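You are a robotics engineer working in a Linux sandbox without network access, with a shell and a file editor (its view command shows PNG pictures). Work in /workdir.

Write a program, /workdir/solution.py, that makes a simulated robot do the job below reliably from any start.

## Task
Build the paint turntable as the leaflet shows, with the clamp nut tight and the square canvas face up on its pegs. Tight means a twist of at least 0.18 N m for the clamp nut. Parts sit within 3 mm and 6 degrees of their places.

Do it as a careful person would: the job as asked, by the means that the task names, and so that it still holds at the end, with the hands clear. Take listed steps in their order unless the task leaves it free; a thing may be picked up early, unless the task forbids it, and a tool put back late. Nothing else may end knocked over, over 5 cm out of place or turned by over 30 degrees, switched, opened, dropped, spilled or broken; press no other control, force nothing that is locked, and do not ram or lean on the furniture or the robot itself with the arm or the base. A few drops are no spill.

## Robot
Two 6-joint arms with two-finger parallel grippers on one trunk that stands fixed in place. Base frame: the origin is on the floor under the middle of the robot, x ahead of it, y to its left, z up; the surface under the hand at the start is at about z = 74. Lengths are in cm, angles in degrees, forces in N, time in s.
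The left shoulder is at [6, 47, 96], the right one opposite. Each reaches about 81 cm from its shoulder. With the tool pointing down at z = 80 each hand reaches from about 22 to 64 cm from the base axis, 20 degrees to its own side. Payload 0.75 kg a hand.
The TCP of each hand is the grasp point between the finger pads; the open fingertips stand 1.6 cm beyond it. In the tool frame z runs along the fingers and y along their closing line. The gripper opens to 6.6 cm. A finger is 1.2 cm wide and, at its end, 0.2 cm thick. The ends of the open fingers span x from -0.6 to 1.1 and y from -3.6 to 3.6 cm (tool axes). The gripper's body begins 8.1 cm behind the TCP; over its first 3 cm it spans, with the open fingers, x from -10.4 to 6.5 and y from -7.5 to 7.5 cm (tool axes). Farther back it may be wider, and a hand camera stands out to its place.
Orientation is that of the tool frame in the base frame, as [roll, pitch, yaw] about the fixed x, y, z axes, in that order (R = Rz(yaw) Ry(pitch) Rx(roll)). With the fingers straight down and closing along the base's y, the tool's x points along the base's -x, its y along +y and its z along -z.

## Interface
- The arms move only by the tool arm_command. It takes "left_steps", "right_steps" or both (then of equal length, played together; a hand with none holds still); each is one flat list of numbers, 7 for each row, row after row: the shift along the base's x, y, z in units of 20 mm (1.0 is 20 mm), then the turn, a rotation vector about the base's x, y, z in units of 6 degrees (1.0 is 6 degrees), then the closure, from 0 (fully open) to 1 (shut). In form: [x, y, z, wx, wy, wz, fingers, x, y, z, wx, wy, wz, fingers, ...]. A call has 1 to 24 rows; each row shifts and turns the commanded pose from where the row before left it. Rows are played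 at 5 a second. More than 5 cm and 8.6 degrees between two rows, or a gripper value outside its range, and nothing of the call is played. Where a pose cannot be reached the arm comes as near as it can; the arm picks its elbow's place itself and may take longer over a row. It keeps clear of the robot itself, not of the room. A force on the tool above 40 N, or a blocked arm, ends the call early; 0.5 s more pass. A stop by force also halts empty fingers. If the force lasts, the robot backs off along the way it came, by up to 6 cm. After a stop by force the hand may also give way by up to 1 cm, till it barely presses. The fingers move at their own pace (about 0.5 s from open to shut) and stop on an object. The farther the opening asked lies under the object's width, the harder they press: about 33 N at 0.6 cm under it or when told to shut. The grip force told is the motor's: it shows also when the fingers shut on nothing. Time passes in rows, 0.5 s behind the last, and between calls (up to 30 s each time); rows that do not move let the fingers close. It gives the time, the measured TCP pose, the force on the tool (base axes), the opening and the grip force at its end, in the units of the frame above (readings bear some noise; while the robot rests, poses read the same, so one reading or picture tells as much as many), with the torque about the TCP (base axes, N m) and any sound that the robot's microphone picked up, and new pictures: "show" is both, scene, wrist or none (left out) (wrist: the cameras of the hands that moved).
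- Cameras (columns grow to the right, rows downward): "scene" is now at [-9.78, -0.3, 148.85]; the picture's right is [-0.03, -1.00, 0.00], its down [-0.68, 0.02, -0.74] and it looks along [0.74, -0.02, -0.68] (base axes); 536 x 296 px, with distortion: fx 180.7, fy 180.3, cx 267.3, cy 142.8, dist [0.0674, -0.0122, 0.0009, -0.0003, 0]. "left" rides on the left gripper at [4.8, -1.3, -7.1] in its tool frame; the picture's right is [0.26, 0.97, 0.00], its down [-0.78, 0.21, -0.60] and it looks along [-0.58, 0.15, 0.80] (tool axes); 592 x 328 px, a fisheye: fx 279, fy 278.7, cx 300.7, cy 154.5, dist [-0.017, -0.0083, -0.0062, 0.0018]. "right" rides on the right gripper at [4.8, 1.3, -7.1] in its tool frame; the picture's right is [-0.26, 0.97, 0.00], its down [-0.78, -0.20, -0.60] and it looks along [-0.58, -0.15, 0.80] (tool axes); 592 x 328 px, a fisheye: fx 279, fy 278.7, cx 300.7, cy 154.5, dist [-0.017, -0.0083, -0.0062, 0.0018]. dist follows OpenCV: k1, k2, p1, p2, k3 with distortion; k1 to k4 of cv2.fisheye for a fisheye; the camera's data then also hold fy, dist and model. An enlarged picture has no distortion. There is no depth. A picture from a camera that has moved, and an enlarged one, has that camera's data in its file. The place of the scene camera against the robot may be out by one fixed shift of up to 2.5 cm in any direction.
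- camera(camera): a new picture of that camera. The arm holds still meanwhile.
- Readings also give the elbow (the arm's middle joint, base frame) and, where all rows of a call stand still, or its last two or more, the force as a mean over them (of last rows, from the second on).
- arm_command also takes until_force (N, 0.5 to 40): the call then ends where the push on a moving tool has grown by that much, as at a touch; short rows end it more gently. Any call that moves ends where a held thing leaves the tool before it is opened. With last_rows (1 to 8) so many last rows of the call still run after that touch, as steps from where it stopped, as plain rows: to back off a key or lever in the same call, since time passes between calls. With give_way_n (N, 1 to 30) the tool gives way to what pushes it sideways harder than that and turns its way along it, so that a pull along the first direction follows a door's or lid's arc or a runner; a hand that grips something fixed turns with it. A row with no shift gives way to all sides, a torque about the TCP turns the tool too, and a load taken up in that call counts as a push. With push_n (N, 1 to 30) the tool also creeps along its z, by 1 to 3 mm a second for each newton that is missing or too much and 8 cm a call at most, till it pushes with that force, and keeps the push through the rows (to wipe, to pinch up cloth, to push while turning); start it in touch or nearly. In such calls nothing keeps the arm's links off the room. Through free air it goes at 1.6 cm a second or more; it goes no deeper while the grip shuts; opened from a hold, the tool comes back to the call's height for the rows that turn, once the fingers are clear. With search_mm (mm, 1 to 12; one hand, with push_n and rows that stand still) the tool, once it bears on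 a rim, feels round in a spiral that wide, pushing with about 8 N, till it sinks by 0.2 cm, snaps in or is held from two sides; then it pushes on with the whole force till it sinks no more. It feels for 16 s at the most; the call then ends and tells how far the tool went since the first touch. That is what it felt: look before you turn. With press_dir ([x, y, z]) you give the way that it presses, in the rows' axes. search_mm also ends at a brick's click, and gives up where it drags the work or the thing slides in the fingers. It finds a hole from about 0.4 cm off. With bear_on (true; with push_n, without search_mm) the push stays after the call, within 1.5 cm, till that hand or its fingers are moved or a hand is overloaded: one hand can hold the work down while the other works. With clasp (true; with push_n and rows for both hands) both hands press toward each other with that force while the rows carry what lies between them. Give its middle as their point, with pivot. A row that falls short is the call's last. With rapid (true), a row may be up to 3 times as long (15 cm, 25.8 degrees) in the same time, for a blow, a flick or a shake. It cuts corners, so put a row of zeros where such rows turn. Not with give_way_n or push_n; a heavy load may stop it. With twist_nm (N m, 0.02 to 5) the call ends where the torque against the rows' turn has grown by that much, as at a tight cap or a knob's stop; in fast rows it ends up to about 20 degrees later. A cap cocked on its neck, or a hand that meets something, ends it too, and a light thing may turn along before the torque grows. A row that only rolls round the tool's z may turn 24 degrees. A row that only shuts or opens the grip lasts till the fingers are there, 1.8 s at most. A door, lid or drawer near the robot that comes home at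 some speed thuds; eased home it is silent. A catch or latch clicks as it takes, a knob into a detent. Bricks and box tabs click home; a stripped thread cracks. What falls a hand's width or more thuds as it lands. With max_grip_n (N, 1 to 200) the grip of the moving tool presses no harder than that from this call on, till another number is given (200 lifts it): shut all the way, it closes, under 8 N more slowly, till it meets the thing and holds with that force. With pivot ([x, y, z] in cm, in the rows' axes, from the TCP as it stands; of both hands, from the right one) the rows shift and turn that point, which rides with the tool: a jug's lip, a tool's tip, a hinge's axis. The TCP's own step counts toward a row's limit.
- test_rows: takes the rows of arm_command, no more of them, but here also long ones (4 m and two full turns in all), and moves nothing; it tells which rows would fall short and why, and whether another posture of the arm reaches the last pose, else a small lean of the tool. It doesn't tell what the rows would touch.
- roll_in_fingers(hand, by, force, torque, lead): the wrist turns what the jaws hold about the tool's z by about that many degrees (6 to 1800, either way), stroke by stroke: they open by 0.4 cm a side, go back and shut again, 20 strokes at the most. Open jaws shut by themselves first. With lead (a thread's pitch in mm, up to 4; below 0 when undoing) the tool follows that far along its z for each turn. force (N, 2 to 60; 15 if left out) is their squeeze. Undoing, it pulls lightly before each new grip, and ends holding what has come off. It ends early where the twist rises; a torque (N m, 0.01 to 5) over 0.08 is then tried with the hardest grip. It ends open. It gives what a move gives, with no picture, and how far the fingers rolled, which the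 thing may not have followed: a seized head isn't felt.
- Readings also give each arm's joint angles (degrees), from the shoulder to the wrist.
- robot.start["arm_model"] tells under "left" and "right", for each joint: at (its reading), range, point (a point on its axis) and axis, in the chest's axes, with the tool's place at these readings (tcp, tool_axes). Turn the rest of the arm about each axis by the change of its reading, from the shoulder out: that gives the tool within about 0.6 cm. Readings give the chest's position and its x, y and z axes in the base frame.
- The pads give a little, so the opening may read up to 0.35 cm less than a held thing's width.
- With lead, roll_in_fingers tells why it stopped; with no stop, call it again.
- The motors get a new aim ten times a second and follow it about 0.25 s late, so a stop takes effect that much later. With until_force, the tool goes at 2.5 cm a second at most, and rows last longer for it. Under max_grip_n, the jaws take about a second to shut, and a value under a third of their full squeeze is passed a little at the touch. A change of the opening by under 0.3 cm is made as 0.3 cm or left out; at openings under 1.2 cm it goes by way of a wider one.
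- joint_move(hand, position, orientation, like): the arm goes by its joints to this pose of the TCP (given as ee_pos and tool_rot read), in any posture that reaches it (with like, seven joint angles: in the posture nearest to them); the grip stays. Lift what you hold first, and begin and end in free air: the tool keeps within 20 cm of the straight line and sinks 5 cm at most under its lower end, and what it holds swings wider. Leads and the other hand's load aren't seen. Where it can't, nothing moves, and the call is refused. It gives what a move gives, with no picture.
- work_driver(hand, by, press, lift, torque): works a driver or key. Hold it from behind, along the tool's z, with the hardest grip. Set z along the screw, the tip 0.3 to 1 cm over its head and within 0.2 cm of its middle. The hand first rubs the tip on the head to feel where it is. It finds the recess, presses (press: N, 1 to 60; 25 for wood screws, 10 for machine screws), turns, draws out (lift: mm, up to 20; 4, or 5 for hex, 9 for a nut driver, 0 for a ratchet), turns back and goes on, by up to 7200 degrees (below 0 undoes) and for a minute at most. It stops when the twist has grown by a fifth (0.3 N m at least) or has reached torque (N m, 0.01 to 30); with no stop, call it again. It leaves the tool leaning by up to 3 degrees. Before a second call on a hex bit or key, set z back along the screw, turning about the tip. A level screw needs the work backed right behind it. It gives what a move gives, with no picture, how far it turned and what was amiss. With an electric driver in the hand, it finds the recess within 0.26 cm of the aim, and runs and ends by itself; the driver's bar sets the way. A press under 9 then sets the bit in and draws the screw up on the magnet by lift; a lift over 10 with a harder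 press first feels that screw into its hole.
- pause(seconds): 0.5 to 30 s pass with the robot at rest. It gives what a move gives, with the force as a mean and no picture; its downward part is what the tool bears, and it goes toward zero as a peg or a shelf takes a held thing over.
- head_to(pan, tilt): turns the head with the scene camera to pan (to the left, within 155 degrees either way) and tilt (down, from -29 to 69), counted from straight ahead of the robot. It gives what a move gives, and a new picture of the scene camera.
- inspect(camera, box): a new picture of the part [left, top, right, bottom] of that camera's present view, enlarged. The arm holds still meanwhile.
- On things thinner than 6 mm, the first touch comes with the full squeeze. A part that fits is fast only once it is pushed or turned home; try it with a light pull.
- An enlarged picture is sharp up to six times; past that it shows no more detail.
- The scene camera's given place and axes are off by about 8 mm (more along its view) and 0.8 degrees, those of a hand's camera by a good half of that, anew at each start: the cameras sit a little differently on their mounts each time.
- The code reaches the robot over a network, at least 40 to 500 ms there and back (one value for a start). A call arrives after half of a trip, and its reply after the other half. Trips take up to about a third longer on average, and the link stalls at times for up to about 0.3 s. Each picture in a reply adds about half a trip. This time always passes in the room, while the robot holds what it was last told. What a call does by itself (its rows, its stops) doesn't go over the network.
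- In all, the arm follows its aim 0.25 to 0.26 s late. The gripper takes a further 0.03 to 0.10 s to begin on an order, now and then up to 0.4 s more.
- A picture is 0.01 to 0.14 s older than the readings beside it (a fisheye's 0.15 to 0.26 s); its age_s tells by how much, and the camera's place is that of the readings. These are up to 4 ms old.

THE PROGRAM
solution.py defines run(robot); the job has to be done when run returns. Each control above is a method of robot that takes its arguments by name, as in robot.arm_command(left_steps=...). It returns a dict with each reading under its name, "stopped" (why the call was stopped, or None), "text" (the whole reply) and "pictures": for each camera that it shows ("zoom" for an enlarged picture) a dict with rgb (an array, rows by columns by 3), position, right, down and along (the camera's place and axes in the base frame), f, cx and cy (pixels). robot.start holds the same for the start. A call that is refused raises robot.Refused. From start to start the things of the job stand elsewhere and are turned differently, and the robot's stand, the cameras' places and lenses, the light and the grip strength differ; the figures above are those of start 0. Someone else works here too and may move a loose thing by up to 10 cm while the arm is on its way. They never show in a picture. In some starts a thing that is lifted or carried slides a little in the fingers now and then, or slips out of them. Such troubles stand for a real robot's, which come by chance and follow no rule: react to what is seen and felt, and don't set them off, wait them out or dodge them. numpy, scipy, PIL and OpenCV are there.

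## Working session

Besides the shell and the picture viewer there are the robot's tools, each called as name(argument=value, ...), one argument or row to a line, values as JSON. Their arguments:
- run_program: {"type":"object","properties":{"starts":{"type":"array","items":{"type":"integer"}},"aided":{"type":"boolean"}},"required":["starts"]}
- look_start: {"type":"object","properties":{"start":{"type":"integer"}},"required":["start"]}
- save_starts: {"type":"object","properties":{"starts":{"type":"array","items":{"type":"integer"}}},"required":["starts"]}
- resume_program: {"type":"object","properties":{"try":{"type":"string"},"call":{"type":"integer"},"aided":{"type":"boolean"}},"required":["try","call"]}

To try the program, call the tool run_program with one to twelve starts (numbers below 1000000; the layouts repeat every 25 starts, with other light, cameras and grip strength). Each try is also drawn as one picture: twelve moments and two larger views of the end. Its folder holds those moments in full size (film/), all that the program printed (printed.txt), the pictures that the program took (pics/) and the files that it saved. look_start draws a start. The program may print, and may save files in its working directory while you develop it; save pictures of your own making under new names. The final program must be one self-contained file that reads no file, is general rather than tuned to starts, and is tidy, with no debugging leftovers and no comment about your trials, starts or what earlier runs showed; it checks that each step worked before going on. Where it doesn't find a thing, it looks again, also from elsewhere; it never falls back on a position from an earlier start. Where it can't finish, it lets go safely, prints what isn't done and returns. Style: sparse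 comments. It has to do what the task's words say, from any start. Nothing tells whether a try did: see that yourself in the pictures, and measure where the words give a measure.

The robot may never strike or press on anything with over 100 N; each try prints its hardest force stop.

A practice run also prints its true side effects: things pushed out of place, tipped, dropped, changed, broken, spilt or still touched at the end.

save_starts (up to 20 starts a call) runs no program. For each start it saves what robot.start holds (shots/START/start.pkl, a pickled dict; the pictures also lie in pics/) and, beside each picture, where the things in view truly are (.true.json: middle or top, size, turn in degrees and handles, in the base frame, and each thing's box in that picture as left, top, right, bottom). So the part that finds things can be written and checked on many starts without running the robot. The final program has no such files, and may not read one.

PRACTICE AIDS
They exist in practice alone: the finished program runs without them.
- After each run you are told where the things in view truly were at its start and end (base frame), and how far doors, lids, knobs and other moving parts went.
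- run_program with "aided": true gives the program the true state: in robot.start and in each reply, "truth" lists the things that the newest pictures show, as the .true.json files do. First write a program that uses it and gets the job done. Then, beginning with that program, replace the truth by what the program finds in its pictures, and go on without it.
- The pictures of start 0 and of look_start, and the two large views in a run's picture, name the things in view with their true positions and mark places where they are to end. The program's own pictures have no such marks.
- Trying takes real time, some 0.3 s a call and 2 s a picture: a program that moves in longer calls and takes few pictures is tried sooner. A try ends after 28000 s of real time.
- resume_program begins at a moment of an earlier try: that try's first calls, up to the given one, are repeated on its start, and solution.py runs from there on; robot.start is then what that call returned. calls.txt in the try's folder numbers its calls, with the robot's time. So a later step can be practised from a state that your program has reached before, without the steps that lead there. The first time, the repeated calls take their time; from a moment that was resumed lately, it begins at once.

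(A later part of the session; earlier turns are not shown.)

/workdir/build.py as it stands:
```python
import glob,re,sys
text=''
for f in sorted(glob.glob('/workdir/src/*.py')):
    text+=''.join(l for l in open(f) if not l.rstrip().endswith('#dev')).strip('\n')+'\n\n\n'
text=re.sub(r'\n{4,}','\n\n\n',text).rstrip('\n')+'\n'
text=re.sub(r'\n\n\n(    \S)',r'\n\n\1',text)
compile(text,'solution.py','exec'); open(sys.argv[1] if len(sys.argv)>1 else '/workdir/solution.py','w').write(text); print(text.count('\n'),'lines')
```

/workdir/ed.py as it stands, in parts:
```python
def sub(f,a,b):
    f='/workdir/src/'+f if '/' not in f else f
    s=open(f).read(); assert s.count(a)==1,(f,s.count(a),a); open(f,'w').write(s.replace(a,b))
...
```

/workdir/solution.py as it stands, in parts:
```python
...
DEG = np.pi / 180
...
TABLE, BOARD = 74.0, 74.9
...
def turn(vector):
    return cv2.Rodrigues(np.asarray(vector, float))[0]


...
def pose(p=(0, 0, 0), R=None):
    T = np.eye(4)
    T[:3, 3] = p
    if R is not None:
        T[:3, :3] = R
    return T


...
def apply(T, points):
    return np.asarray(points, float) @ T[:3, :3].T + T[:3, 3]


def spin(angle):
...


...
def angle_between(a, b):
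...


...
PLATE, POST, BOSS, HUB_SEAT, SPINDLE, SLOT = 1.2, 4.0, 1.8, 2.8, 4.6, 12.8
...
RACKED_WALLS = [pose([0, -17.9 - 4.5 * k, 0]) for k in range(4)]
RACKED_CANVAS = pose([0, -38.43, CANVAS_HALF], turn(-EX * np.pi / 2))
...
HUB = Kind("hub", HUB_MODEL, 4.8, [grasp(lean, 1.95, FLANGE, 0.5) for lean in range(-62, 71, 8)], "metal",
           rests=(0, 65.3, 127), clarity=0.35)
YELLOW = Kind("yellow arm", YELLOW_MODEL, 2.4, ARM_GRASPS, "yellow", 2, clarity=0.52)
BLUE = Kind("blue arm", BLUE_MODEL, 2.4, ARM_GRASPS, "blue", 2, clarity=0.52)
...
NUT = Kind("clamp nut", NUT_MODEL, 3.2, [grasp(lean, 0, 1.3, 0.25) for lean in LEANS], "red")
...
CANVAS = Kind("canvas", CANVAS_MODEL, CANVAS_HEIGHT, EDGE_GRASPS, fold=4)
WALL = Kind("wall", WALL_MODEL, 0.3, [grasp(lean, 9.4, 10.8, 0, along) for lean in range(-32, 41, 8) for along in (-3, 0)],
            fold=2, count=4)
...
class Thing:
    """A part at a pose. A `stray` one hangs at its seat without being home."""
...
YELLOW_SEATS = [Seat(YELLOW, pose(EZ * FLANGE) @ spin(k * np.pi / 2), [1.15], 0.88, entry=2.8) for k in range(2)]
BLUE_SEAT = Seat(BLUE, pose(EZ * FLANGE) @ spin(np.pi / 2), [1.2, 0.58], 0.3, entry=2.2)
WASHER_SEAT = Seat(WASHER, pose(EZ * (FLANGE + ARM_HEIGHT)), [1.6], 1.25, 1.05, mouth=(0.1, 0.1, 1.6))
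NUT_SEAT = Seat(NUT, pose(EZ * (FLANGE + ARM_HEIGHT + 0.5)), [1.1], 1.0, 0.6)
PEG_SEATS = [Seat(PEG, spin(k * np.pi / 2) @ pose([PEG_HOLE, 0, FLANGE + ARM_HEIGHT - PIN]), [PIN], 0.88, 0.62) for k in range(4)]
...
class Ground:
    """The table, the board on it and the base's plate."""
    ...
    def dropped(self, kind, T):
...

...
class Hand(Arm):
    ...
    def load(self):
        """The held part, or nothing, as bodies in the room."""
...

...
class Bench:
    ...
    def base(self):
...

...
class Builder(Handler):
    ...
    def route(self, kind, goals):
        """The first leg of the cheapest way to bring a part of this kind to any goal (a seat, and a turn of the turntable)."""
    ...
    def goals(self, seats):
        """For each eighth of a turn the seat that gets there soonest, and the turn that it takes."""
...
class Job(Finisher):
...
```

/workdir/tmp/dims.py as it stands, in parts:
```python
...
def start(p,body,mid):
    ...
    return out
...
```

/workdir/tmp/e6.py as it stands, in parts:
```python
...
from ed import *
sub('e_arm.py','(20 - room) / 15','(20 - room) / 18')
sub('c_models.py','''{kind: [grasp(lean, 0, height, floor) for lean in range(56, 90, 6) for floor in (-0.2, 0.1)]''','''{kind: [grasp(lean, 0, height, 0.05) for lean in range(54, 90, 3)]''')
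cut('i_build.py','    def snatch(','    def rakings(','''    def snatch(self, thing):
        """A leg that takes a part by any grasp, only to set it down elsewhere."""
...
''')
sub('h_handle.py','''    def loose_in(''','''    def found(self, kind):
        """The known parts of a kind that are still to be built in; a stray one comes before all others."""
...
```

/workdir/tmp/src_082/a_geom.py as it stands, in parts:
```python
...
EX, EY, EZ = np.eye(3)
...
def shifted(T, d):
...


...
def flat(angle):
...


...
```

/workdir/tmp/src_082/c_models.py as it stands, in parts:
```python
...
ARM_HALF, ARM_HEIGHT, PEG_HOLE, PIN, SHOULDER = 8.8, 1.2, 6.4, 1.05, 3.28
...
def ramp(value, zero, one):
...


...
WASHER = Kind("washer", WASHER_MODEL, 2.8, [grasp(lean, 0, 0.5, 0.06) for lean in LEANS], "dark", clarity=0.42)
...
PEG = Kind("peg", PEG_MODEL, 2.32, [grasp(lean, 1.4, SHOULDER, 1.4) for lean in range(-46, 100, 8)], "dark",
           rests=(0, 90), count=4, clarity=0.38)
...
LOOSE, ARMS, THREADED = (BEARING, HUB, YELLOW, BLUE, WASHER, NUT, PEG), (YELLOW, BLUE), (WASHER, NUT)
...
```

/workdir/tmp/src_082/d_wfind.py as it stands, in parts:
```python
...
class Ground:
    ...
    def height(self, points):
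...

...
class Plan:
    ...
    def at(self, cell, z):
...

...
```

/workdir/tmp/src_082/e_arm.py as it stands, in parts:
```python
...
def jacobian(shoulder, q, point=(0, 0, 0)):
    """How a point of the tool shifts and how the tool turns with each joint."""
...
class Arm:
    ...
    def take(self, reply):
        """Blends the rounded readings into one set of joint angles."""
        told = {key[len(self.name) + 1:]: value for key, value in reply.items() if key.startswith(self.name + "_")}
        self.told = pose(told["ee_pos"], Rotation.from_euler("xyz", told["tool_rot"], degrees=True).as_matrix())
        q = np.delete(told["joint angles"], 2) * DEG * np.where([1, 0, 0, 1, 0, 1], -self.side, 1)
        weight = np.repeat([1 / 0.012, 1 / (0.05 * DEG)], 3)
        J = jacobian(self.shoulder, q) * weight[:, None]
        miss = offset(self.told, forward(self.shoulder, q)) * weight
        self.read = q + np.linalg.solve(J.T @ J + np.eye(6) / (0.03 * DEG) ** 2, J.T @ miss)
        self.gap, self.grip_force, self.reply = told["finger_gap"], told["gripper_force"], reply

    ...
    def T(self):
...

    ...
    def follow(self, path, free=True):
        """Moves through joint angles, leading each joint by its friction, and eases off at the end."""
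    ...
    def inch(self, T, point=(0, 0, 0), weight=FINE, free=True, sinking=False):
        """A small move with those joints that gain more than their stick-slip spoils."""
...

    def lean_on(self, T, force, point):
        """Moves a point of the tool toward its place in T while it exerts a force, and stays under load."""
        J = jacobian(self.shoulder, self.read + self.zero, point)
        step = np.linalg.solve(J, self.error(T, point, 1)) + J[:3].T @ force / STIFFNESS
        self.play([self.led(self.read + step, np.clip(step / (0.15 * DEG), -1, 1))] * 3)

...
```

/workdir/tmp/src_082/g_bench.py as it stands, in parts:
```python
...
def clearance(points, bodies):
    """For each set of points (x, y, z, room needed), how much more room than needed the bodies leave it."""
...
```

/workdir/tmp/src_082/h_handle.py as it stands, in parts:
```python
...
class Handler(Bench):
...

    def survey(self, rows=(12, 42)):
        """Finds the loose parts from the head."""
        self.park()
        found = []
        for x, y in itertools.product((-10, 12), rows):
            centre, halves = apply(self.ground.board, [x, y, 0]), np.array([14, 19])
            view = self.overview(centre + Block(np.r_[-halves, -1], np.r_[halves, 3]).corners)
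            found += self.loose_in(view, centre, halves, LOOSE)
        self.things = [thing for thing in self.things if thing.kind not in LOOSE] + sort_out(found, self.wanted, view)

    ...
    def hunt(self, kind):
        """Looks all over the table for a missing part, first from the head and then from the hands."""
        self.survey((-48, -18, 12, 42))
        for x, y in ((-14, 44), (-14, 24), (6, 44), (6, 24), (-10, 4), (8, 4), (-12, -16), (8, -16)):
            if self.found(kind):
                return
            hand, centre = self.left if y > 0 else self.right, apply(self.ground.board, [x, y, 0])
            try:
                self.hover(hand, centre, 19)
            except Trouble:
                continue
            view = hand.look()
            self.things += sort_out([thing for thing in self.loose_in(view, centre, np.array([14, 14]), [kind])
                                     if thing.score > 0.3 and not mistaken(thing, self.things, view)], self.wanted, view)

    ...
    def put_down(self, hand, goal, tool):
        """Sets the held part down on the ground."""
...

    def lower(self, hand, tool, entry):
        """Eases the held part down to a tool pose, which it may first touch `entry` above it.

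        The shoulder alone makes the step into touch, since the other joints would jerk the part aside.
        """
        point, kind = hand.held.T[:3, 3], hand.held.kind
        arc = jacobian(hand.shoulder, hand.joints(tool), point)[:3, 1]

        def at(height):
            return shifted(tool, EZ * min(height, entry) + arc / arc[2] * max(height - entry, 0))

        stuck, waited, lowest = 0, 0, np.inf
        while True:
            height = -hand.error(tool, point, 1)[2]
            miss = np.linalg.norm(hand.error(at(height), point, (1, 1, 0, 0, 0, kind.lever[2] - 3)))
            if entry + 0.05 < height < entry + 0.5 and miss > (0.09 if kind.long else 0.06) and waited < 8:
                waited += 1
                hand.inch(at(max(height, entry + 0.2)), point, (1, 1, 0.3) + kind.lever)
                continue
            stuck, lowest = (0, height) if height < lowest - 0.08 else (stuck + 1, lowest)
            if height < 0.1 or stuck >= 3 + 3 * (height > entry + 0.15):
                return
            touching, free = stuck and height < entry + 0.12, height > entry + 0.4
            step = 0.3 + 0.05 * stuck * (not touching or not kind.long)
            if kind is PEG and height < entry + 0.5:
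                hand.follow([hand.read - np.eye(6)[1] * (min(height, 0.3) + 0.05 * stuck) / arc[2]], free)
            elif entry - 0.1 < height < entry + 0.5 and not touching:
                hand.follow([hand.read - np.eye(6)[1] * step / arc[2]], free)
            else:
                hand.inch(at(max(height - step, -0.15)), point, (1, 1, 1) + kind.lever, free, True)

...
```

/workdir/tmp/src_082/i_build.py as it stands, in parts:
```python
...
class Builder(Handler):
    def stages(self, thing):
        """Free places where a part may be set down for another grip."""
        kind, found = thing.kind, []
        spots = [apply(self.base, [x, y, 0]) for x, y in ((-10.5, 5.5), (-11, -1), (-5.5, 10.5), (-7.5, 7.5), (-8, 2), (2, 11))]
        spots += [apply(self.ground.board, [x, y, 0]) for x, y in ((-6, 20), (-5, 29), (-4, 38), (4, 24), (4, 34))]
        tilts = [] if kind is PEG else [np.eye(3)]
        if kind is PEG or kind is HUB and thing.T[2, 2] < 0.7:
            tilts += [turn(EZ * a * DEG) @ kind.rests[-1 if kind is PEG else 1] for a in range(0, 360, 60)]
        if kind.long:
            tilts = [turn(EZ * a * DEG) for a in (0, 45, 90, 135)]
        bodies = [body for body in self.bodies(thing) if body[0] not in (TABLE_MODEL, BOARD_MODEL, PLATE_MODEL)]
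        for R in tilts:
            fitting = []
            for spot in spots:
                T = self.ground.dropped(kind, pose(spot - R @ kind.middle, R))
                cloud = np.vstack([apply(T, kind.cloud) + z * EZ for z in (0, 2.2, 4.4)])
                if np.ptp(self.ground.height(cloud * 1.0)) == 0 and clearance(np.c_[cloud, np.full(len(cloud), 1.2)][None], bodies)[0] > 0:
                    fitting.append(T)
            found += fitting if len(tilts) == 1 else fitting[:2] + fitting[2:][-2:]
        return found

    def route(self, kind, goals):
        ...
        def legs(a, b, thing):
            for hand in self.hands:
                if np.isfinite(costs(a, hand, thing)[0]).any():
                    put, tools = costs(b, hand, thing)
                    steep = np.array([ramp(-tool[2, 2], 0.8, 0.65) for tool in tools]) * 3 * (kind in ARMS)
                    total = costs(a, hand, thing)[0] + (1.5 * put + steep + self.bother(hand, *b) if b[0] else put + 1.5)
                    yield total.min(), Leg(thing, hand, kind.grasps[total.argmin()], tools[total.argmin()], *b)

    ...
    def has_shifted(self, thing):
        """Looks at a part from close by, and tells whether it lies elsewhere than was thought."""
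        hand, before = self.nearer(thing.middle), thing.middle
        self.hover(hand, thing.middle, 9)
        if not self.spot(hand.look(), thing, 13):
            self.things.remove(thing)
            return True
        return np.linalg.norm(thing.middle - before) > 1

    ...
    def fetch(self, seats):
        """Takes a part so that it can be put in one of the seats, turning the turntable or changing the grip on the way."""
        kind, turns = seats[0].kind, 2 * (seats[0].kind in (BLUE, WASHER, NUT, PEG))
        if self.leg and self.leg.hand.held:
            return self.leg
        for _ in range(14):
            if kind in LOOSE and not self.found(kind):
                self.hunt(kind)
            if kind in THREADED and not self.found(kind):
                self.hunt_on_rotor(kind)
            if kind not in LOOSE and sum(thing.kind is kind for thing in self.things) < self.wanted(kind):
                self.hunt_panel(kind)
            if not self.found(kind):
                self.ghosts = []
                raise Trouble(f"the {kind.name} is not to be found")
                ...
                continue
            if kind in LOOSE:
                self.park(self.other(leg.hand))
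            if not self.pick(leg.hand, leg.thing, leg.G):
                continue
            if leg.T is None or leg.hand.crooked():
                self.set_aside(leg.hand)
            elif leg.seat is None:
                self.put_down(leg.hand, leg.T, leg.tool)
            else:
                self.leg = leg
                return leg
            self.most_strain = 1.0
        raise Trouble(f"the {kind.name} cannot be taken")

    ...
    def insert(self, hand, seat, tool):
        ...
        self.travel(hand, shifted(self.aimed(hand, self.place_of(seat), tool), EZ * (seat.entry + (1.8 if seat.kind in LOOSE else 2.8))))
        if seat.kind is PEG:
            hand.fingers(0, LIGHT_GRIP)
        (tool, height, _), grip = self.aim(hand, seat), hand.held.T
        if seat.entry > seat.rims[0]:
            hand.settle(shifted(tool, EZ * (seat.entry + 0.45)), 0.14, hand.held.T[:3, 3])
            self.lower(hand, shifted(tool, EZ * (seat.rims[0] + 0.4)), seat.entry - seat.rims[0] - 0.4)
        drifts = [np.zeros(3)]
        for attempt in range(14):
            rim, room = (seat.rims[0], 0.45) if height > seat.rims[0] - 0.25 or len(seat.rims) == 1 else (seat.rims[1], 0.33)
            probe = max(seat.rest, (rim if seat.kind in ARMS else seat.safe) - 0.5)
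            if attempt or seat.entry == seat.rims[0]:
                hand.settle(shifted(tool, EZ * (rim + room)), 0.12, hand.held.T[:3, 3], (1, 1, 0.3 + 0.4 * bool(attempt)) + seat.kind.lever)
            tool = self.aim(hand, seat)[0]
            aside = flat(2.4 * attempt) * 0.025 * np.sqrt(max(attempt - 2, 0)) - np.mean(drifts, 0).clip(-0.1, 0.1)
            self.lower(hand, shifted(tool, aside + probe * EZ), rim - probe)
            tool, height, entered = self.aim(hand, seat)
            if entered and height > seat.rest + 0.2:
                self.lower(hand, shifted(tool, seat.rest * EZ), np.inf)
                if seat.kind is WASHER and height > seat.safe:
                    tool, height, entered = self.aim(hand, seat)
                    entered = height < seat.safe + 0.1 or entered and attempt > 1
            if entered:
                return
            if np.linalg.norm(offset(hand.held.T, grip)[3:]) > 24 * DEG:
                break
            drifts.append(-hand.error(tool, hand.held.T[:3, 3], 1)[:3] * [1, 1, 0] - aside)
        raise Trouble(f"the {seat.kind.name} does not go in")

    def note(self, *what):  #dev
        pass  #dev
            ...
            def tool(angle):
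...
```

```bash
cd /workdir && grep -n "ramp" src/a_geom.py src/b_solid.py src/g_bench.py src/d_*.py | head -5; sed -n 1,75p src/g_bench.py; sed -n 1,37p src/c_models.py; sed -n 180,202p src/c_models.py; cat tmp/leanw.py | head -40
```

```text
src/d_wfind.py:60:        self.colour = r - g, b - g, g - bright, ramp(np.exp(g), 240, 258)
src/d_wfind.py:155:            filling = ramp(fit.score, 0.2, 0.75) * np.sqrt(max(filling, 0))
# ---------------------------------------------------------------- the workplace

def clearance(points, bodies):
    """For each set of points (x, y, z, room needed), how much more room than needed the bodies leave it."""
    flat_points = points.reshape(-1, 4)
    least = np.full(len(flat_points), 4.0)
    columns = np.ascontiguousarray(flat_points.T)
    for solid, T in bodies:
        corners = apply(T, solid.bounds.corners)
        near = np.ones(len(least), bool)
        for k in range(3):
            near &= (columns[k] + columns[3] > corners[:, k].min() - 3) & (columns[k] - columns[3] < corners[:, k].max() + 3)
        if near.any():
            least[near] = np.minimum(least[near], solid.distance(apply(inv(T), flat_points[near, :3])) - flat_points[near, 3])
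    return least.reshape(points.shape[:-1]).min(-1)


class Bench:
    """Knows where everything stands, and moves the hands clear of it."""

    def __init__(self, robot):
        self.robot = robot
        self.hands = self.left, self.right = Hand(robot, "left"), Hand(robot, "right")
        self.ground, self.anchor, self.leaflet, self.head, self.wide = None, None, None, np.eye(4), None
        self.things, self.ghosts, self.on_base, self.on_rotor, self.blunders = [], [], [], [], []
        self.rotor, self.leg, self.most_strain = pose(EZ * HUB_SEAT), None, 1.0

    @property
    def base(self):
        return self.ground.base

    def furniture(self):
        room = [(PLATFORM_MODEL, pose()), (TABLE_MODEL, pose())]
        if self.ground:
            board = self.ground.board
            room += [(BOARD_MODEL, board), (SIDE_WALL_MODEL, board), (LEAFLET_MODEL, self.leaflet)]
            room += [(HOLDER_MODEL, board @ pose([-12.5, 23.5 + 5.5 * k, 0])) for k in range(4)]
        return room

    def fixed_parts(self):
        return BASE.members + [(thing.kind.solid, thing.T) for thing in self.on_base]

    def turning_parts(self):
        return [(thing.kind.solid, thing.T) for thing in self.on_rotor] + [(SQUARE_MODEL, pose())] * (len(self.on_rotor) == 1)

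    def rotor_bodies(self, by=0.0):
        return [(solid, self.base @ self.rotor @ spin(by) @ T) for solid, T in self.turning_parts()]

    def fixed_bodies(self):
        return [(solid, self.base @ T) for solid, T in self.fixed_parts()]

    def standing(self):
        return self.furniture() + self.fixed_bodies()

    def lying(self, without=None):
        return [(thing.kind.solid, thing.T) for thing in self.things if thing is not without]

    def bodies(self, without=None):
        """All that a hand may run into."""
        return self.standing() + self.lying(without) + self.rotor_bodies() if self.ground else self.furniture()

    def other(self, hand):
        return self.right if hand is self.left else self.left

    def room(self, hand, joints, shape, *groups):
        """For each group of bodies, the spare room round a hand and its forearm in each posture."""
        points = hand.sweep(joints, shape)
        return [clearance(points, bodies) for bodies in groups]

    def raised(self, hand, T, z):
        """Joint angles for T lifted to height z and drawn in as far as the reach demands."""
        T = shifted(T, EZ * max(z - T[2, 3], 0))
        wrist = apply(T, -HAND * EZ) - hand.shoulder
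        spare = np.sqrt(max(58.8 ** 2 - wrist[2] ** 2, 100)) - np.hypot(*wrist[:2])
        return hand.joints(shifted(T, flat(heading(wrist)) * min(spare, 0)))
# ---------------------------------------------------------------- the kit's parts and the gripper

PLATE, POST, BOSS, HUB_SEAT, SPINDLE, SLOT = 1.2, 4.0, 1.8, 2.8, 4.6, 12.8


def post_model():
    cheeks = [Hull([np.r_[(u, SLOT + side * v)[::way], z] for u in (9.8, 12.2)
                    for v, z in ((0.59, PLATE), (0.59, POST), (0.385, POST), (0.18, POST - 0.2), (0.18, PLATE))], True)
              for side in (-1, 1) for way in (-1, 1)]
    return Solid([Block((12.21, 12.21, PLATE), (13.39, 13.39, POST))] + cheeks, step=0.25)


def finger_corners(gap, side):
    blade = [(-0.306, 0, 1.7), (0.7, 0, 1.7), (-0.289, 0.181, 1.7), (0.683, 0.181, 1.7),
             (-2.342, 0.567, -4), (1.3, 0.567, -4), (1.825, 2.694, -4), (-1.5, 2.694, -4)]
    root = [(x, u, z) for x, z in ((1.5, -3.5), (2.1, -4.0), (2.2, -8), (-3.3, -8), (-2.3, -3.8)) for u in (0.5, 2.9)]
    return [(np.array(piece) + [0, gap / 2 - 0.01, 0]) * [1, side, 1] for piece in (blade, root)]


class Fingers(Solid):
    """Both fingers in the tool's frame; only the blades' clean edges count as outline."""

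    def __init__(self, gap):
        super().__init__([Hull(finger_corners(gap, side)[0]) for side in (-1, 1)], step=0.07)

    def edges(self, eye):
        found = super().edges(eye)
        return found[(found[:, 2] > -1.8) | ((found[:, 0] < 0) & (found[:, 2] > -3.9))]


PLATE_MODEL = Solid([Block((-14.47, -14.47, 0.3), (14.47, 14.47, PLATE - 0.03))], step=0.25)
SPINDLE_MODEL = Solid([Round(PLATE, 1.66, 2.2), Round(1.66, BOSS, 2.2, 2.06), Round(BOSS, 4.4, 0.6), Round(4.4, SPINDLE, 0.6, 0.46)], step=0.12)
POST_MODEL = post_model()
BASE = Group([(PLATE_MODEL, pose()), (SPINDLE_MODEL, pose())] + [(POST_MODEL, spin(k * np.pi / 2)) for k in range(4)])


FINE_STEP = 0.09
    def middle(self):
        return apply(self.T, self.kind.middle)


class Seat:
    """Where a part belongs, on the turntable or on the base.

    So far above the seat the part catches on a rim unless it is in line (`rims`), is known to be in (`safe`), is best
    let go (`rest`) and may first touch (`entry`). It also finds its way in from anywhere in the box `mouth`.
    """

    def __init__(self, kind, T, rims, safe, rest=0.0, entry=None, turning=True, mouth=(0, 0, 0)):
        self.kind, self.T, self.turning, self.mouth = kind, T, turning, mouth
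        self.rims, self.safe, self.rest, self.entry = rims, safe, rest, entry or rims[0]


BEARING_SEAT = Seat(BEARING, pose(EZ * BOSS), [2.8], 2.68, 2.3, turning=False)
HUB_PLACE = Seat(HUB, pose(EZ * HUB_SEAT), [1.8], 1.0, turning=False)
YELLOW_SEATS = [Seat(YELLOW, pose(EZ * FLANGE) @ spin(k * np.pi / 2), [1.15], 0.88, entry=2.8) for k in range(2)]
BLUE_SEAT = Seat(BLUE, pose(EZ * FLANGE) @ spin(np.pi / 2), [1.2, 0.58], 0.3, entry=2.2)
WASHER_SEAT = Seat(WASHER, pose(EZ * (FLANGE + ARM_HEIGHT)), [1.6], 1.25, 1.05, mouth=(0.1, 0.1, 1.6))
NUT_SEAT = Seat(NUT, pose(EZ * (FLANGE + ARM_HEIGHT + 0.5)), [1.1], 1.0, 0.6)
PEG_SEATS = [Seat(PEG, spin(k * np.pi / 2) @ pose([PEG_HOLE, 0, FLANGE + ARM_HEIGHT - PIN]), [PIN], 0.88, 0.62) for k in range(4)]
from dev import *
import time,io,contextlib
class R: start=pickle.load(open(sorted(glob.glob('shots/*/start.pkl'))[0],'rb'))
def bench(bx,by):
    b=Job(R); b.ground=Ground(pose([bx,by,BOARD])); b.anchor=b.base; b.leaflet=b.base@pose([26,0,TABLE-BOARD])
    b.things=[Thing(WALL,b.base@T) for T in RACKED_WALLS]+[Thing(CANVAS,b.base@RACKED_CANVAS)]
    b.on_rotor=[Thing(HUB,pose()),Thing(YELLOW,YELLOW_SEATS[0].T),Thing(BLUE,BLUE_SEAT.T)]
    b.rotor=pose(EZ*HUB_SEAT)@spin(12*DEG)
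    return b
for bx,by in ((45.8,-9),(55.8,-4)):
  b=bench(bx,by); deck=apply(b.base@b.rotor,EZ*(FLANGE+ARM_HEIGHT))
  for a in range(0,360,45):
    tilt=65*DEG; T=pose(deck+EZ*1.4*np.sin(tilt)+0.35*flat(a*DEG),swing(EZ,np.cos(tilt)*EZ+np.sin(tilt)*flat(a*DEG)))
    t=Thing(WASHER,T,0.6,True); b.things=b.things[:5]+[t]; t0=time.time()
    with contextlib.redirect_stdout(io.StringIO()):
        r=b.route(WASHER,b.goals([WASHER_SEAT])); leg=r or b.detour(t)
    if leg:
        c,(tool,)=b.ways(leg.hand,WASHER,t.T,1.2,[leg.G],t); c2=b.ways(leg.hand,WASHER,t.T,2.0,[leg.G],t)[0]
        print(bx,a,'route' if r else 'detour',leg.hand.name,bool(leg.seat),leg.by,'lean %.0f'%np.degrees(angle_between(leg.G[:3,2],-EZ)),c,c2,tool[:3,2],tool[:3,1],'%.1fs'%(time.time()-t0))
        if not r:
            h=leg.hand; h.held=Thing(WASHER,inv(leg.G)); h.gap=2.4; h.read=h.joints(shifted(tool,4.5*EZ)); b.things=b.things[:5]
            b.put_down=lambda hand,T,tool: print('   put',apply(T,WASHER.middle),T[:3,2],tool[:3,2],file=sys.stderr)
            try:
                with contextlib.redirect_stdout(io.StringIO()): b.set_aside(h)
            except Trouble as e: print('   ',e)
            h.held=None
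    else: print(bx,a,'NONE')
```

```bash
cd /workdir && grep -n "CREEP" -B1 -A3 src/*.py | head -50; grep -n "^def ramp" -A3 src/*.py head.py; grep -n "TABLE_MODEL =\|BOARD_MODEL =\|SIDE_WALL_MODEL =\|PLATFORM_MODEL =" -A1 src/*.py
```

```text
src/k_panels.py-2-
src/k_panels.py:3:CANVAS_LEVEL, CREEP = FLANGE + ARM_HEIGHT - PIN + SHOULDER, 0.23
src/k_panels.py-4-
src/k_panels.py-5-
src/k_panels.py-6-def canvas_seat(side, tilt):
--
src/k_panels.py-124-        miss = self.canvas_creep()
src/k_panels.py:125:        if np.linalg.norm(miss) > CREEP and abs(miss[1]) > CREEP / 2.5:
src/k_panels.py-126-            self.ease_canvas(miss)
src/k_panels.py-127-            miss = self.canvas_creep()
src/k_panels.py-128-        if np.linalg.norm(miss) > 0.28:
src/c_models.py:87:def ramp(value, zero, one):
src/c_models.py-88-    return np.clip((value - zero) / (one - zero), 0, 1)
src/c_models.py-89-
src/c_models.py-90-
src/c_models.py:72:BOARD_MODEL = Solid([Block((-17, -44, TABLE - BOARD), (17, 44, 0))], step=0.6)
src/c_models.py-73-LEAFLET_MODEL = Solid([Hull([(x, y, z) for x, z in ((0, 0), (14.4, 26.3), (14.4, 0)) for y in (-21.5, 21.5)])], step=0.7)
src/c_models.py:74:PLATFORM_MODEL = Solid([Block((-25, -61, 70), (17.8, 61, 83.4))])
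src/c_models.py:75:TABLE_MODEL = Solid([Block((18, -150, 0), (150, 150, TABLE))])
src/c_models.py:76:SIDE_WALL_MODEL = Solid([Block((-150, -150, -50), (150, -59, 150))])
src/c_models.py-77-HOLDER_MODEL = Solid([Round(0, 1.2, 1.25)])
```

```bash
cd /workdir && sed -n 1,135p src/k_panels.py
```

```text
# ---------------------------------------------------------------- canvas and walls

CANVAS_LEVEL, CREEP = FLANGE + ARM_HEIGHT - PIN + SHOULDER, 0.23


def canvas_seat(side, tilt):
    """The canvas on its pegs, hinged up about the two that lie across from the given side."""
    hinge = spin((side + 0.5) * QUARTER) @ pose([-5.65, 0, CANVAS_LEVEL])
    return Seat(CANVAS, hinge @ pose(R=about_y(-tilt)) @ pose([5.65, 0, 0]), [1.1], 0.5, 0.2)


def wall_seat(side, tilt=0.0):
    """A wall in its slots, or standing in their mouths with its top leaning inward."""
    if not tilt:
        return Seat(WALL, spin(side * QUARTER) @ pose([0, SLOT, PLATE]), [2.8], 2.2, 0.2, turning=False)
    leaning = spin(side * QUARTER) @ pose([0, SLOT, POST - 0.22], turn(EX * tilt))
    return Seat(WALL, leaning, [0.3], -1, -0.05, turning=False, mouth=(0.22, 0.3, 0.45))


CANVAS_SEAT = canvas_seat(0, 0.0)


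class Finisher(Fitter):

    def sight_built(self, views, seat, highest):
        """A part as it lies at its seat in pictures from afar."""
        kind, place = seat.kind, self.place_of(seat)
        screen = Group([body for body in self.fixed_bodies() + self.rotor_bodies() + self.lying()
                        if body[0] is not kind.solid or np.linalg.norm(body[1][:3, 3] - place[:3, 3]) > 1])
        pitched = [place @ pose(R=about_y(a * DEG)) for a in ((0, -3, 3, -6, 6) if kind is WALL else (0,))]
        starts = [place] + search(views[0], kind.solid, pitched, lattice(0.15, 0, 0, highest / 2) + EZ * highest / 2, 2, 3, screen)
        slack = {WALL: (0.15, 0.04, 0.001), CANVAS: (0.3, 0.3, 0.05), PEG: (0.15, 0.15, 0.05)}[kind]
        sigma = play(place, place, [*slack[:2], 0.6, 0.04, 0.05, slack[2]])
        fit = max((Fit(views, kind.solid, T, sigma, (5, 3), place, screen) for T in starts), key=lambda f: f.score)
        self.last_view, self.last_wide = views[0], views[-1]  #dev
        return Thing(kind, fit.T, fit.score, True)

    def canvas_miss(self):
        """The shift and turn by which the canvas misses its place, or None if it is not there."""
        canvas = self.sight_built(self.witnesses(), CANVAS_SEAT, 1.2)
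        return offset(canvas.T, self.place_of(CANVAS_SEAT)) if canvas.score > 0.4 else None

    def canvas_lies(self):
        """Whether the canvas lies right. One that lies askew on its pegs is noted, to be taken again."""
        self.things = [thing for thing in self.things if not thing.stray]
        miss = self.canvas_miss()
        if miss is None:
            return False
        if np.hypot(*miss[:2]) < 0.27 and np.hypot(*miss[3:5]) < 2.5 * DEG:
            self.on_rotor.append(Thing(CANVAS, CANVAS_SEAT.T))
            return True
        self.things.append(Thing(CANVAS, shifted(self.place_of(self.leg.seat), miss[:3]), stray=True))
        return False

    def lay_canvas(self):
        """Lays the canvas on its pegs. It shifts as the fingers open, so they take it again till it lies in the middle."""
        if self.leg and not self.leg.hand.held and self.canvas_lies():
            return
        self.rotor = pose(EZ * HUB_SEAT) @ spin(heading(self.rotor[:3, 0]))
        leg = self.fetch([canvas_seat(side, 9 * DEG) for side in range(4)])
        hand, seat, bias = leg.hand, leg.seat, 0.06 * EY
        self.insert(hand, seat, leg.tool)
        for tries_left in range(5, -1, -1):
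            held, goal = hand.held, shifted(self.place_of(seat), bias + seat.rest * EZ)
            hand.settle(self.aimed(hand, goal), 0.07, held.T[:3, 3], (1, 1, 0.7) + CANVAS.lever, 4, False)
            hand.held = None
            for gap in (2.6, 3.8, 5.2, OPENING):
                hand.fingers(gap)
            above = hand.T
            hand.go(shifted(above, -0.4 * EZ))
            miss = self.canvas_miss()
            if miss is None or np.hypot(*miss[:2]) < 0.16 and np.hypot(*miss[3:5]) < 2 * DEG or not tries_left:
                break
            bias = np.clip(bias - 0.8 * miss[:3] * [1, 1, 0], -0.3, 0.3)
            hand.go(above, free=False)
            hand.fingers(0, SOFT_GRIP)
            hand.fingers(0)
            hand.held = held
            self.aim(hand, seat)
        hand.held = held
        self.let_go(hand, OPENING)
        self.things.append(Thing(CANVAS, self.place_of(CANVAS_SEAT), stray=True))
        self.park(hand)
        if not self.canvas_lies():
            raise Trouble("the canvas does not lie right on its pegs")

    def canvas_creep(self):
        """How far off the middle the canvas lies on its pegs."""
        view, place = self.witness(), self.place_of(CANVAS_SEAT)
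        sigma = play(place, place, [0.3, 0.3, 0.01, 0.001, 0.001, 0.05])
        fit = Fit([view], CANVAS.solid, place, sigma, (5, 3), place, Group(self.fixed_bodies()))
        print('creep', fit.T[:3, 3] - place[:3, 3], '%.2f' % fit.score, truth_of(self, 'square canvas'))  #dev
        if fit.score < 0.35:
            raise Trouble("the canvas is not to be seen on its pegs")
        return fit.T[:3, 3] - place[:3, 3]

    def ease_canvas(self, miss):
        """Pushes the canvas toward the middle with shut fingers, from the left or the right."""
        place = self.place_of(CANVAS_SEAT)
        hand = self.left if miss[1] > 0 else self.right
        out = max(np.vstack([place[:3, :2].T, -place[:3, :2].T]), key=lambda way: way[1] * hand.side)
        edge = apply(place, EZ * (CANVAS_HEIGHT - 0.7)) + out * (CANVAS_HALF + miss @ out)
        for lean in range(0, 50, 3):
            R = tool_axes(heading(edge - hand.shoulder), lean * DEG)
            tools = [pose(edge + out * gap - R @ FINGERTIP, R) for gap in np.arange(1.3, -0.3, -0.11)]
            joints = [hand.joints(T) for T in (shifted(tools[0], 6 * EZ), tools[0], tools[-1])]
            if max(map(hand.strain, joints)) < 0.9 and self.room(hand, joints, hand.shape(0.0), self.standing())[0].min() > 0.1:
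                break
        else:
            return
        self.park(self.other(hand))
        hand.fingers(0)
        self.travel(hand, shifted(tools[0], 6 * EZ))
        hand.go(tools[0], step=1.5)
        for tool in tools:
            if self.canvas_creep() @ out < 0.07:
                break
            hand.settle(tool, 0.07, FINGERTIP, (1, 1, 0.4, 1, 1, 1), 2, False)
        hand.go(shifted(hand.T, 0.7 * out), shifted(tools[0], 6 * EZ), step=1.5)
        self.park(hand)

    def centre_canvas(self):
        self.park(self.right)
        miss = self.canvas_creep()
        if np.linalg.norm(miss) > CREEP and abs(miss[1]) > CREEP / 2.5:
            self.ease_canvas(miss)
            miss = self.canvas_creep()
        if np.linalg.norm(miss) > 0.28:
            raise Trouble("the canvas stays off the middle")

    def right_wall(self, hand, side):
        """Opens the fingers to a fork and pushes a leaning wall upright, so that it slides down its slots."""
        foot, gap = self.base @ wall_seat(side, 1e-6).T, 1.8
        wall = hand.T @ hand.held.T
        tilt, inward = angle_between(wall[:3, 2], foot[:3, 2]), -np.sign(hand.T[:3, 1] @ foot[:3, 1])
```

```bash
cd /workdir && cat > tmp/e1.py <<'EOF'
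from ed import *
sub('k_panels.py', "SHOULDER, 0.23", "SHOULDER, 0.21")
sub('e_arm.py', '''    def lean_on(self, T, force, point):''', '''    def dip(self, depth, point, free=True):
        """Lowers a point of the tool by the shoulder alone."""
        self.follow([self.read - np.eye(6)[1] * depth / jacobian(self.shoulder, self.read + self.zero, point)[2, 1]], free)

    def lean_on(self, T, force, point):''')
sub('h_handle.py', '''    def lower(self, hand, tool, entry):
        """Eases the held part down to a tool pose, which it may first touch `entry` above it.

        The shoulder alone makes the step into touch, since the other joints would jerk the part aside.
        """''', '''    def lower(self, hand, tool, entry, choosy=False):
        """Eases the held part down to a tool pose, which it may first touch `entry` above it.

        The shoulder alone makes the step into touch, since the other joints would jerk the part aside.
        A `choosy` hand that fails to get in line stays above, and False is returned.
        """''')
sub('h_handle.py', '''            if entry + 0.05 < height < entry + 0.5 and miss > (0.09 if kind.long else 0.06) and waited < 8:
                waited += 1
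                hand.inch(at(max(height, entry + 0.2)), point, (1, 1, 0.3) + kind.lever)
                continue
''', '''            if entry + 0.05 < height < entry + 0.5 and miss > (0.09 if kind.long else 0.06):
                if waited < 8:
                    waited += 1
                    hand.inch(at(max(height, entry + 0.2)), point, (1, 1, 0.3) + kind.lever)
                    continue
                print('waits exhausted %.2f %.2f' % (miss, height - entry), choosy)  #dev
                if choosy and miss > 0.075:
                    return False
''')
sub('h_handle.py', '''(height > entry + 0.15):
                return
''', '''(height > entry + 0.15):
                return True
''')
sub('h_handle.py', '''hand.follow([hand.read - np.eye(6)[1] * (min(height, 0.3) + 0.05 * stuck) / arc[2]], free)''', '''hand.dip(min(height, 0.3) + 0.05 * stuck, point, free)''')
sub('h_handle.py', '''hand.follow([hand.read - np.eye(6)[1] * step / arc[2]], free)''', '''hand.dip(step, point, free)''')
sub('h_handle.py', '''(-12, -16), (8, -16)):''', '''(-12, -16), (8, -16), (-14, -42), (6, -42)):''')
sub('i_build.py', '''        for attempt in range(14):
            rim, room =''', '''        for attempt in range(16):
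            rim, room =''')
sub('i_build.py', '''            aside = flat(2.4 * attempt) * 0.025 * np.sqrt(max(attempt - 2, 0)) - np.mean(drifts, 0).clip(-0.1, 0.1)
            self.lower(hand, shifted(tool, aside + probe * EZ), rim - probe)
''', '''            landings = len(drifts) - 1
            aside = flat(2.4 * landings) * 0.025 * np.sqrt(max(landings - 2, 0)) - np.mean(drifts, 0).clip(-0.1, 0.1)
            if not self.lower(hand, shifted(tool, aside + probe * EZ), rim - probe, seat.kind in (WASHER, PEG) and attempt < landings + 4):
                continue
''')
sub('i_build.py', '''[1, 1, 0] - aside)
''', '''[1, 1, 0] - aside)
            if seat.kind is PEG:
                hand.dip(height - PIN - 0.6, hand.held.T[:3, 3], False)
''')
sub('i_build.py', '''                    steep = np.array([ramp(-tool[2, 2], 0.8, 0.65) for tool in tools]) * 3 * (kind in ARMS)
''', '''                    upright = np.array([-tool[2, 2] for tool in tools])
                    steep = 3 * ramp(upright, 0.8, 0.65) * (kind in ARMS) + 5 * ramp(upright, 0.44, 0.28) * (kind is PEG)
''')
sub('i_build.py', '''                if np.ptp(self.ground.height(cloud * 1.0)) == 0 and clearance(''', '''                if any(np.allclose(T, used, atol=0.4) for used in self.spent):
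                    continue
                if np.ptp(self.ground.height(cloud)) == 0 and clearance(''')
sub('i_build.py', '''            self.things.remove(thing)
            return True
        return np.linalg.norm(thing.middle - before) > 1''', '''            self.forget(thing)
            return True
        return np.linalg.norm(thing.middle - before) > 1''')
sub('h_handle.py', '''                self.things.remove(thing)
                self.ghosts += [thing] * (not kind.long)
''', '''                self.forget(thing)
''')
sub('h_handle.py', '''    def survey(self, rows=(12, 42)):''', '''    def forget(self, thing):
        """Drops a finding that a closer look does not bear out."""
        self.things.remove(thing)
        self.ghosts += [thing] * (not thing.kind.long)

    def survey(self, rows=(12, 42)):''')
sub('i_build.py', '''            return self.leg
        for _ in range(14):''', '''            return self.leg
        self.spent = []
        for _ in range(14):''')
sub('i_build.py', '''                self.put_down(leg.hand, leg.T, leg.tool)
''', '''                self.put_down(leg.hand, leg.T, leg.tool)
                self.spent.append(leg.T)
''')
sub('g_bench.py', '''self.things, self.ghosts, self.on_base, self.on_rotor, self.blunders = [], [], [], [], []''', '''self.things, self.on_base, self.on_rotor = [], [], []
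        self.ghosts, self.blunders, self.spent = [], [], []''')
EOF
python - < tmp/e1.py && grep -n "def height" -A12 src/d_wfind.py src/d_vision.py; grep -n "def travel" -A45 src/g_bench.py
```

```text
src/d_wfind.py:9:    def height(self, points):
src/d_wfind.py-10-        on_board = (np.abs(apply(inv(self.board), points)[..., :2]) < BOARD_MODEL.bounds.hi[:2]).all(-1)
src/d_wfind.py-11-        on_plate = (np.abs(apply(inv(self.base), points)[..., :2]) < PLATE_MODEL.bounds.hi[:2]).all(-1)
src/d_wfind.py-12-        return np.where(on_plate, BOARD + PLATE, np.where(on_board, BOARD, TABLE))
src/d_wfind.py-13-
src/d_wfind.py-14-    def dropped(self, kind, T):
src/d_wfind.py-15-        points = apply(T, kind.cloud)
src/d_wfind.py-16-        return shifted(T, EZ * (self.height(points) - points[:, 2]).max())
src/d_wfind.py-17-
src/d_wfind.py-18-    def slopes(self, place):
src/d_wfind.py-19-        """The tilts that a step in the ground may give a thing lying near it."""
src/d_wfind.py-20-        ways = circle(0 * EZ, 1.0, 0.2)[:, :3]
src/d_wfind.py-21-        downhill = -(self.height(place + 2.4 * ways) - BOARD) @ ways
83:    def travel(self, hand, T, without=None):
84-        """Moves a hand to T by the lowest way that is clear."""
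85-        goal, shape, other = hand.joints(T), hand.shape(hand.gap), self.other(hand)
86-        if hand.strain(goal) > self.most_strain:
87-            raise Trouble(f"the {hand.name} hand cannot get there")
88-        if hand.held:
89-            cloud = apply(hand.held.T, hand.held.kind.cloud)
90-            shape = np.vstack([shape, np.c_[cloud, np.zeros(len(cloud))]])
91-        bodies = self.bodies(without) + [(HAND_MODEL, other.T)] + other.load()
92-        start, best = hand.T, None
93-        for rise in (None, 0, 3, 6, 10, 15, 21):
94-            stops = [] if rise is None else [self.raised(hand, S, max(start[2, 3], T[2, 3]) + rise) for S in (start, T)]
95-            stops = [hand.read] + stops + [goal]
96-            path = [q for a, b in zip(stops, stops[1:]) if np.abs(b - a).max() > 1e-6 for q in self.line(hand, a, b) + [b]]
97-            checked = [hand.read] + [q for a, b in zip([hand.read] + path, path) for q in ((a + b) / 2, b)]
98-            spare, = self.room(hand, checked, shape, bodies)
99-            places = np.array([forward(hand.shoulder, q)[:3, 3] for q in checked])
100-            needed = np.min([spare[k] + 0.2 * np.linalg.norm(places - places[k], axis=1) for k in (0, -1)], axis=0)
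101-            lack = (np.minimum(needed, 1.6) - spare).max()
102-            if (np.array(checked) < JOINT_LOW).any() or (np.array(checked) > JOINT_HIGH).any():
103-                continue
104-            if best is None or lack < best[0] - 0.1:
105-                best = lack, path, spare.min() - min(spare[0], spare[-1], 0.3)
106-            if lack < 0.25:
107-                break
108-        if best is None or best[2] < -0.25:
109-            raise Trouble(f"no clear way for the {hand.name} hand")
110-        if best[1]:
111-            hand.follow(best[1][:-1])
112-
113-    def park(self, *hands):
114-        for hand in hands or self.hands:
115-            T = pose([27, hand.side * 46, 112], tool_axes(-hand.side * 8 * DEG, 0))
116-            if np.linalg.norm(offset(hand.T, T)[:3]) > 5:
117-                self.travel(hand, T)
118-
119-    def overview(self, points=None):
120-        """A picture from the head, enlarged round given points if any."""
121-        if points is None:
122-            view = View(self.robot.camera(camera="scene")["pictures"]["scene"])
123-        else:
124-            uv = self.wide.pixels(apply(inv(self.head), points))
125-            box = np.r_[uv.min(0).clip(0), np.minimum(uv.max(0), [self.wide.width, self.wide.height])]
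126-            view = View(self.robot.inspect(camera="scene", box=[int(v) for v in box])["pictures"]["zoom"])
127-        view.T = self.head @ view.T
128-        return view
```

```bash
cd /workdir && grep -h "^leg peg" runs/0[67]*/log.txt | grep True | sed 's/.*lean \([0-9]*\).*/\1/' | sort -n | awk '{b=int($1/5)*5; c[b]++} END {for (k in c) print k, c[k]}' | sort -n | tr '\n' ';'; echo; python build.py && python tools/names.py solution.py | tail -5; cat > tmp/pegr.py <<'EOF'
from dev import *
import time,io,contextlib
class R: start=pickle.load(open(sorted(glob.glob('shots/*/start.pkl'))[0],'rb'))
def bench(bx,by):
    b=Job(R); b.ground=Ground(pose([bx,by,BOARD])); b.anchor=b.base; b.leaflet=b.base@pose([26,0,TABLE-BOARD])
    b.things=[Thing(WALL,b.base@T) for T in RACKED_WALLS]+[Thing(CANVAS,b.base@RACKED_CANVAS)]
    b.on_rotor=[Thing(HUB,pose()),Thing(YELLOW,YELLOW_SEATS[0].T),Thing(BLUE,BLUE_SEAT.T),Thing(WASHER,WASHER_SEAT.T),Thing(NUT,NUT_SEAT.T)]
    b.rotor=pose(EZ*HUB_SEAT)@spin(12*DEG)
    return b
for bx,by in ((45.8,-9),(55.8,-4)):
  for a in range(0,360,60):
    b=bench(bx,by)
    Rr=turn(EZ*a*DEG)@PEG.rests[-1]; T=b.ground.dropped(PEG,pose(apply(b.base,[-3,30,0]),Rr)); t=Thing(PEG,T,0.8); b.things.append(t)
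    out=[]; t0=time.time(); b.spent=[]
    for k in range(6):
        with contextlib.redirect_stdout(io.StringIO()): leg=b.route(PEG,b.goals(PEG_SEATS[:2]))
        if not leg: out.append(None); break
        out.append((leg.hand.name,bool(leg.seat),round(np.degrees(leg.by)),round(np.degrees(angle_between(leg.tool[:3,2],-EZ)))))
        if leg.seat: break
        t.T=leg.T; b.spent.append(leg.T)
    print(bx,a,out,'%.0fs'%(time.time()-t0),flush=True)
EOF
timeout 500 python - < tmp/pegr.py
```

```text
0 3;10 24;15 28;25 77;30 48;35 3;40 14;45 5;50 12;55 7;65 5;70 1;80 1;
2628 lines
unused local stays in review
unused globals ['POST_MODEL', 'face', 'filled', 'grasp', 'height', 'run']
unused methods []
unused attrs {'grip_force'}
longest line 144
45.8 0 [('left', True, 0, 58)] 2s
45.8 60 [('left', False, 0, 0), ('left', True, 0, 50)] 8s
45.8 120 [('left', True, 0, 58)] 2s
45.8 180 [('left', True, 0, 50)] 2s
45.8 240 [('left', True, 0, 50)] 2s
45.8 300 [('left', True, 0, 50)] 2s
55.8 0 [('left', True, 0, 58)] 2s
55.8 60 [('left', False, 0, 0), ('left', True, 0, 38)] 10s
55.8 120 [('left', False, 0, 0), ('left', True, 0, 38)] 10s
55.8 180 [('left', True, 0, 58)] 2s
55.8 240 [('left', True, 0, 46)] 2s
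55.8 300 [('left', True, 0, 46)] 2s
```

```bash
cd /workdir && grep -n "grip_force" -r src runner.py dev.py head.py | head; python - <<'EOF'
from ed import *
sub('e_arm.py','self.gap, self.grip_force, self.reply = told["finger_gap"], told["gripper_force"], reply','self.gap, self.reply = told["finger_gap"], reply')
EOF
python build.py && python tools/names.py solution.py | tail -5; cp solution.py tmp/sol_083.py; rm -rf tmp/src_083; cp -r src tmp/src_083; python -c "import solution"; df -h /workdir | tail -1
```

```text
src/e_arm.py:125:        self.gap, self.grip_force, self.reply = told["finger_gap"], told["gripper_force"], reply
2628 lines
unused local stays in review
unused globals ['POST_MODEL', 'face', 'filled', 'grasp', 'height', 'run']
unused methods []
unused attrs set()
longest line 144
/dev/vda        252G  4.3G   77G   6% /
```

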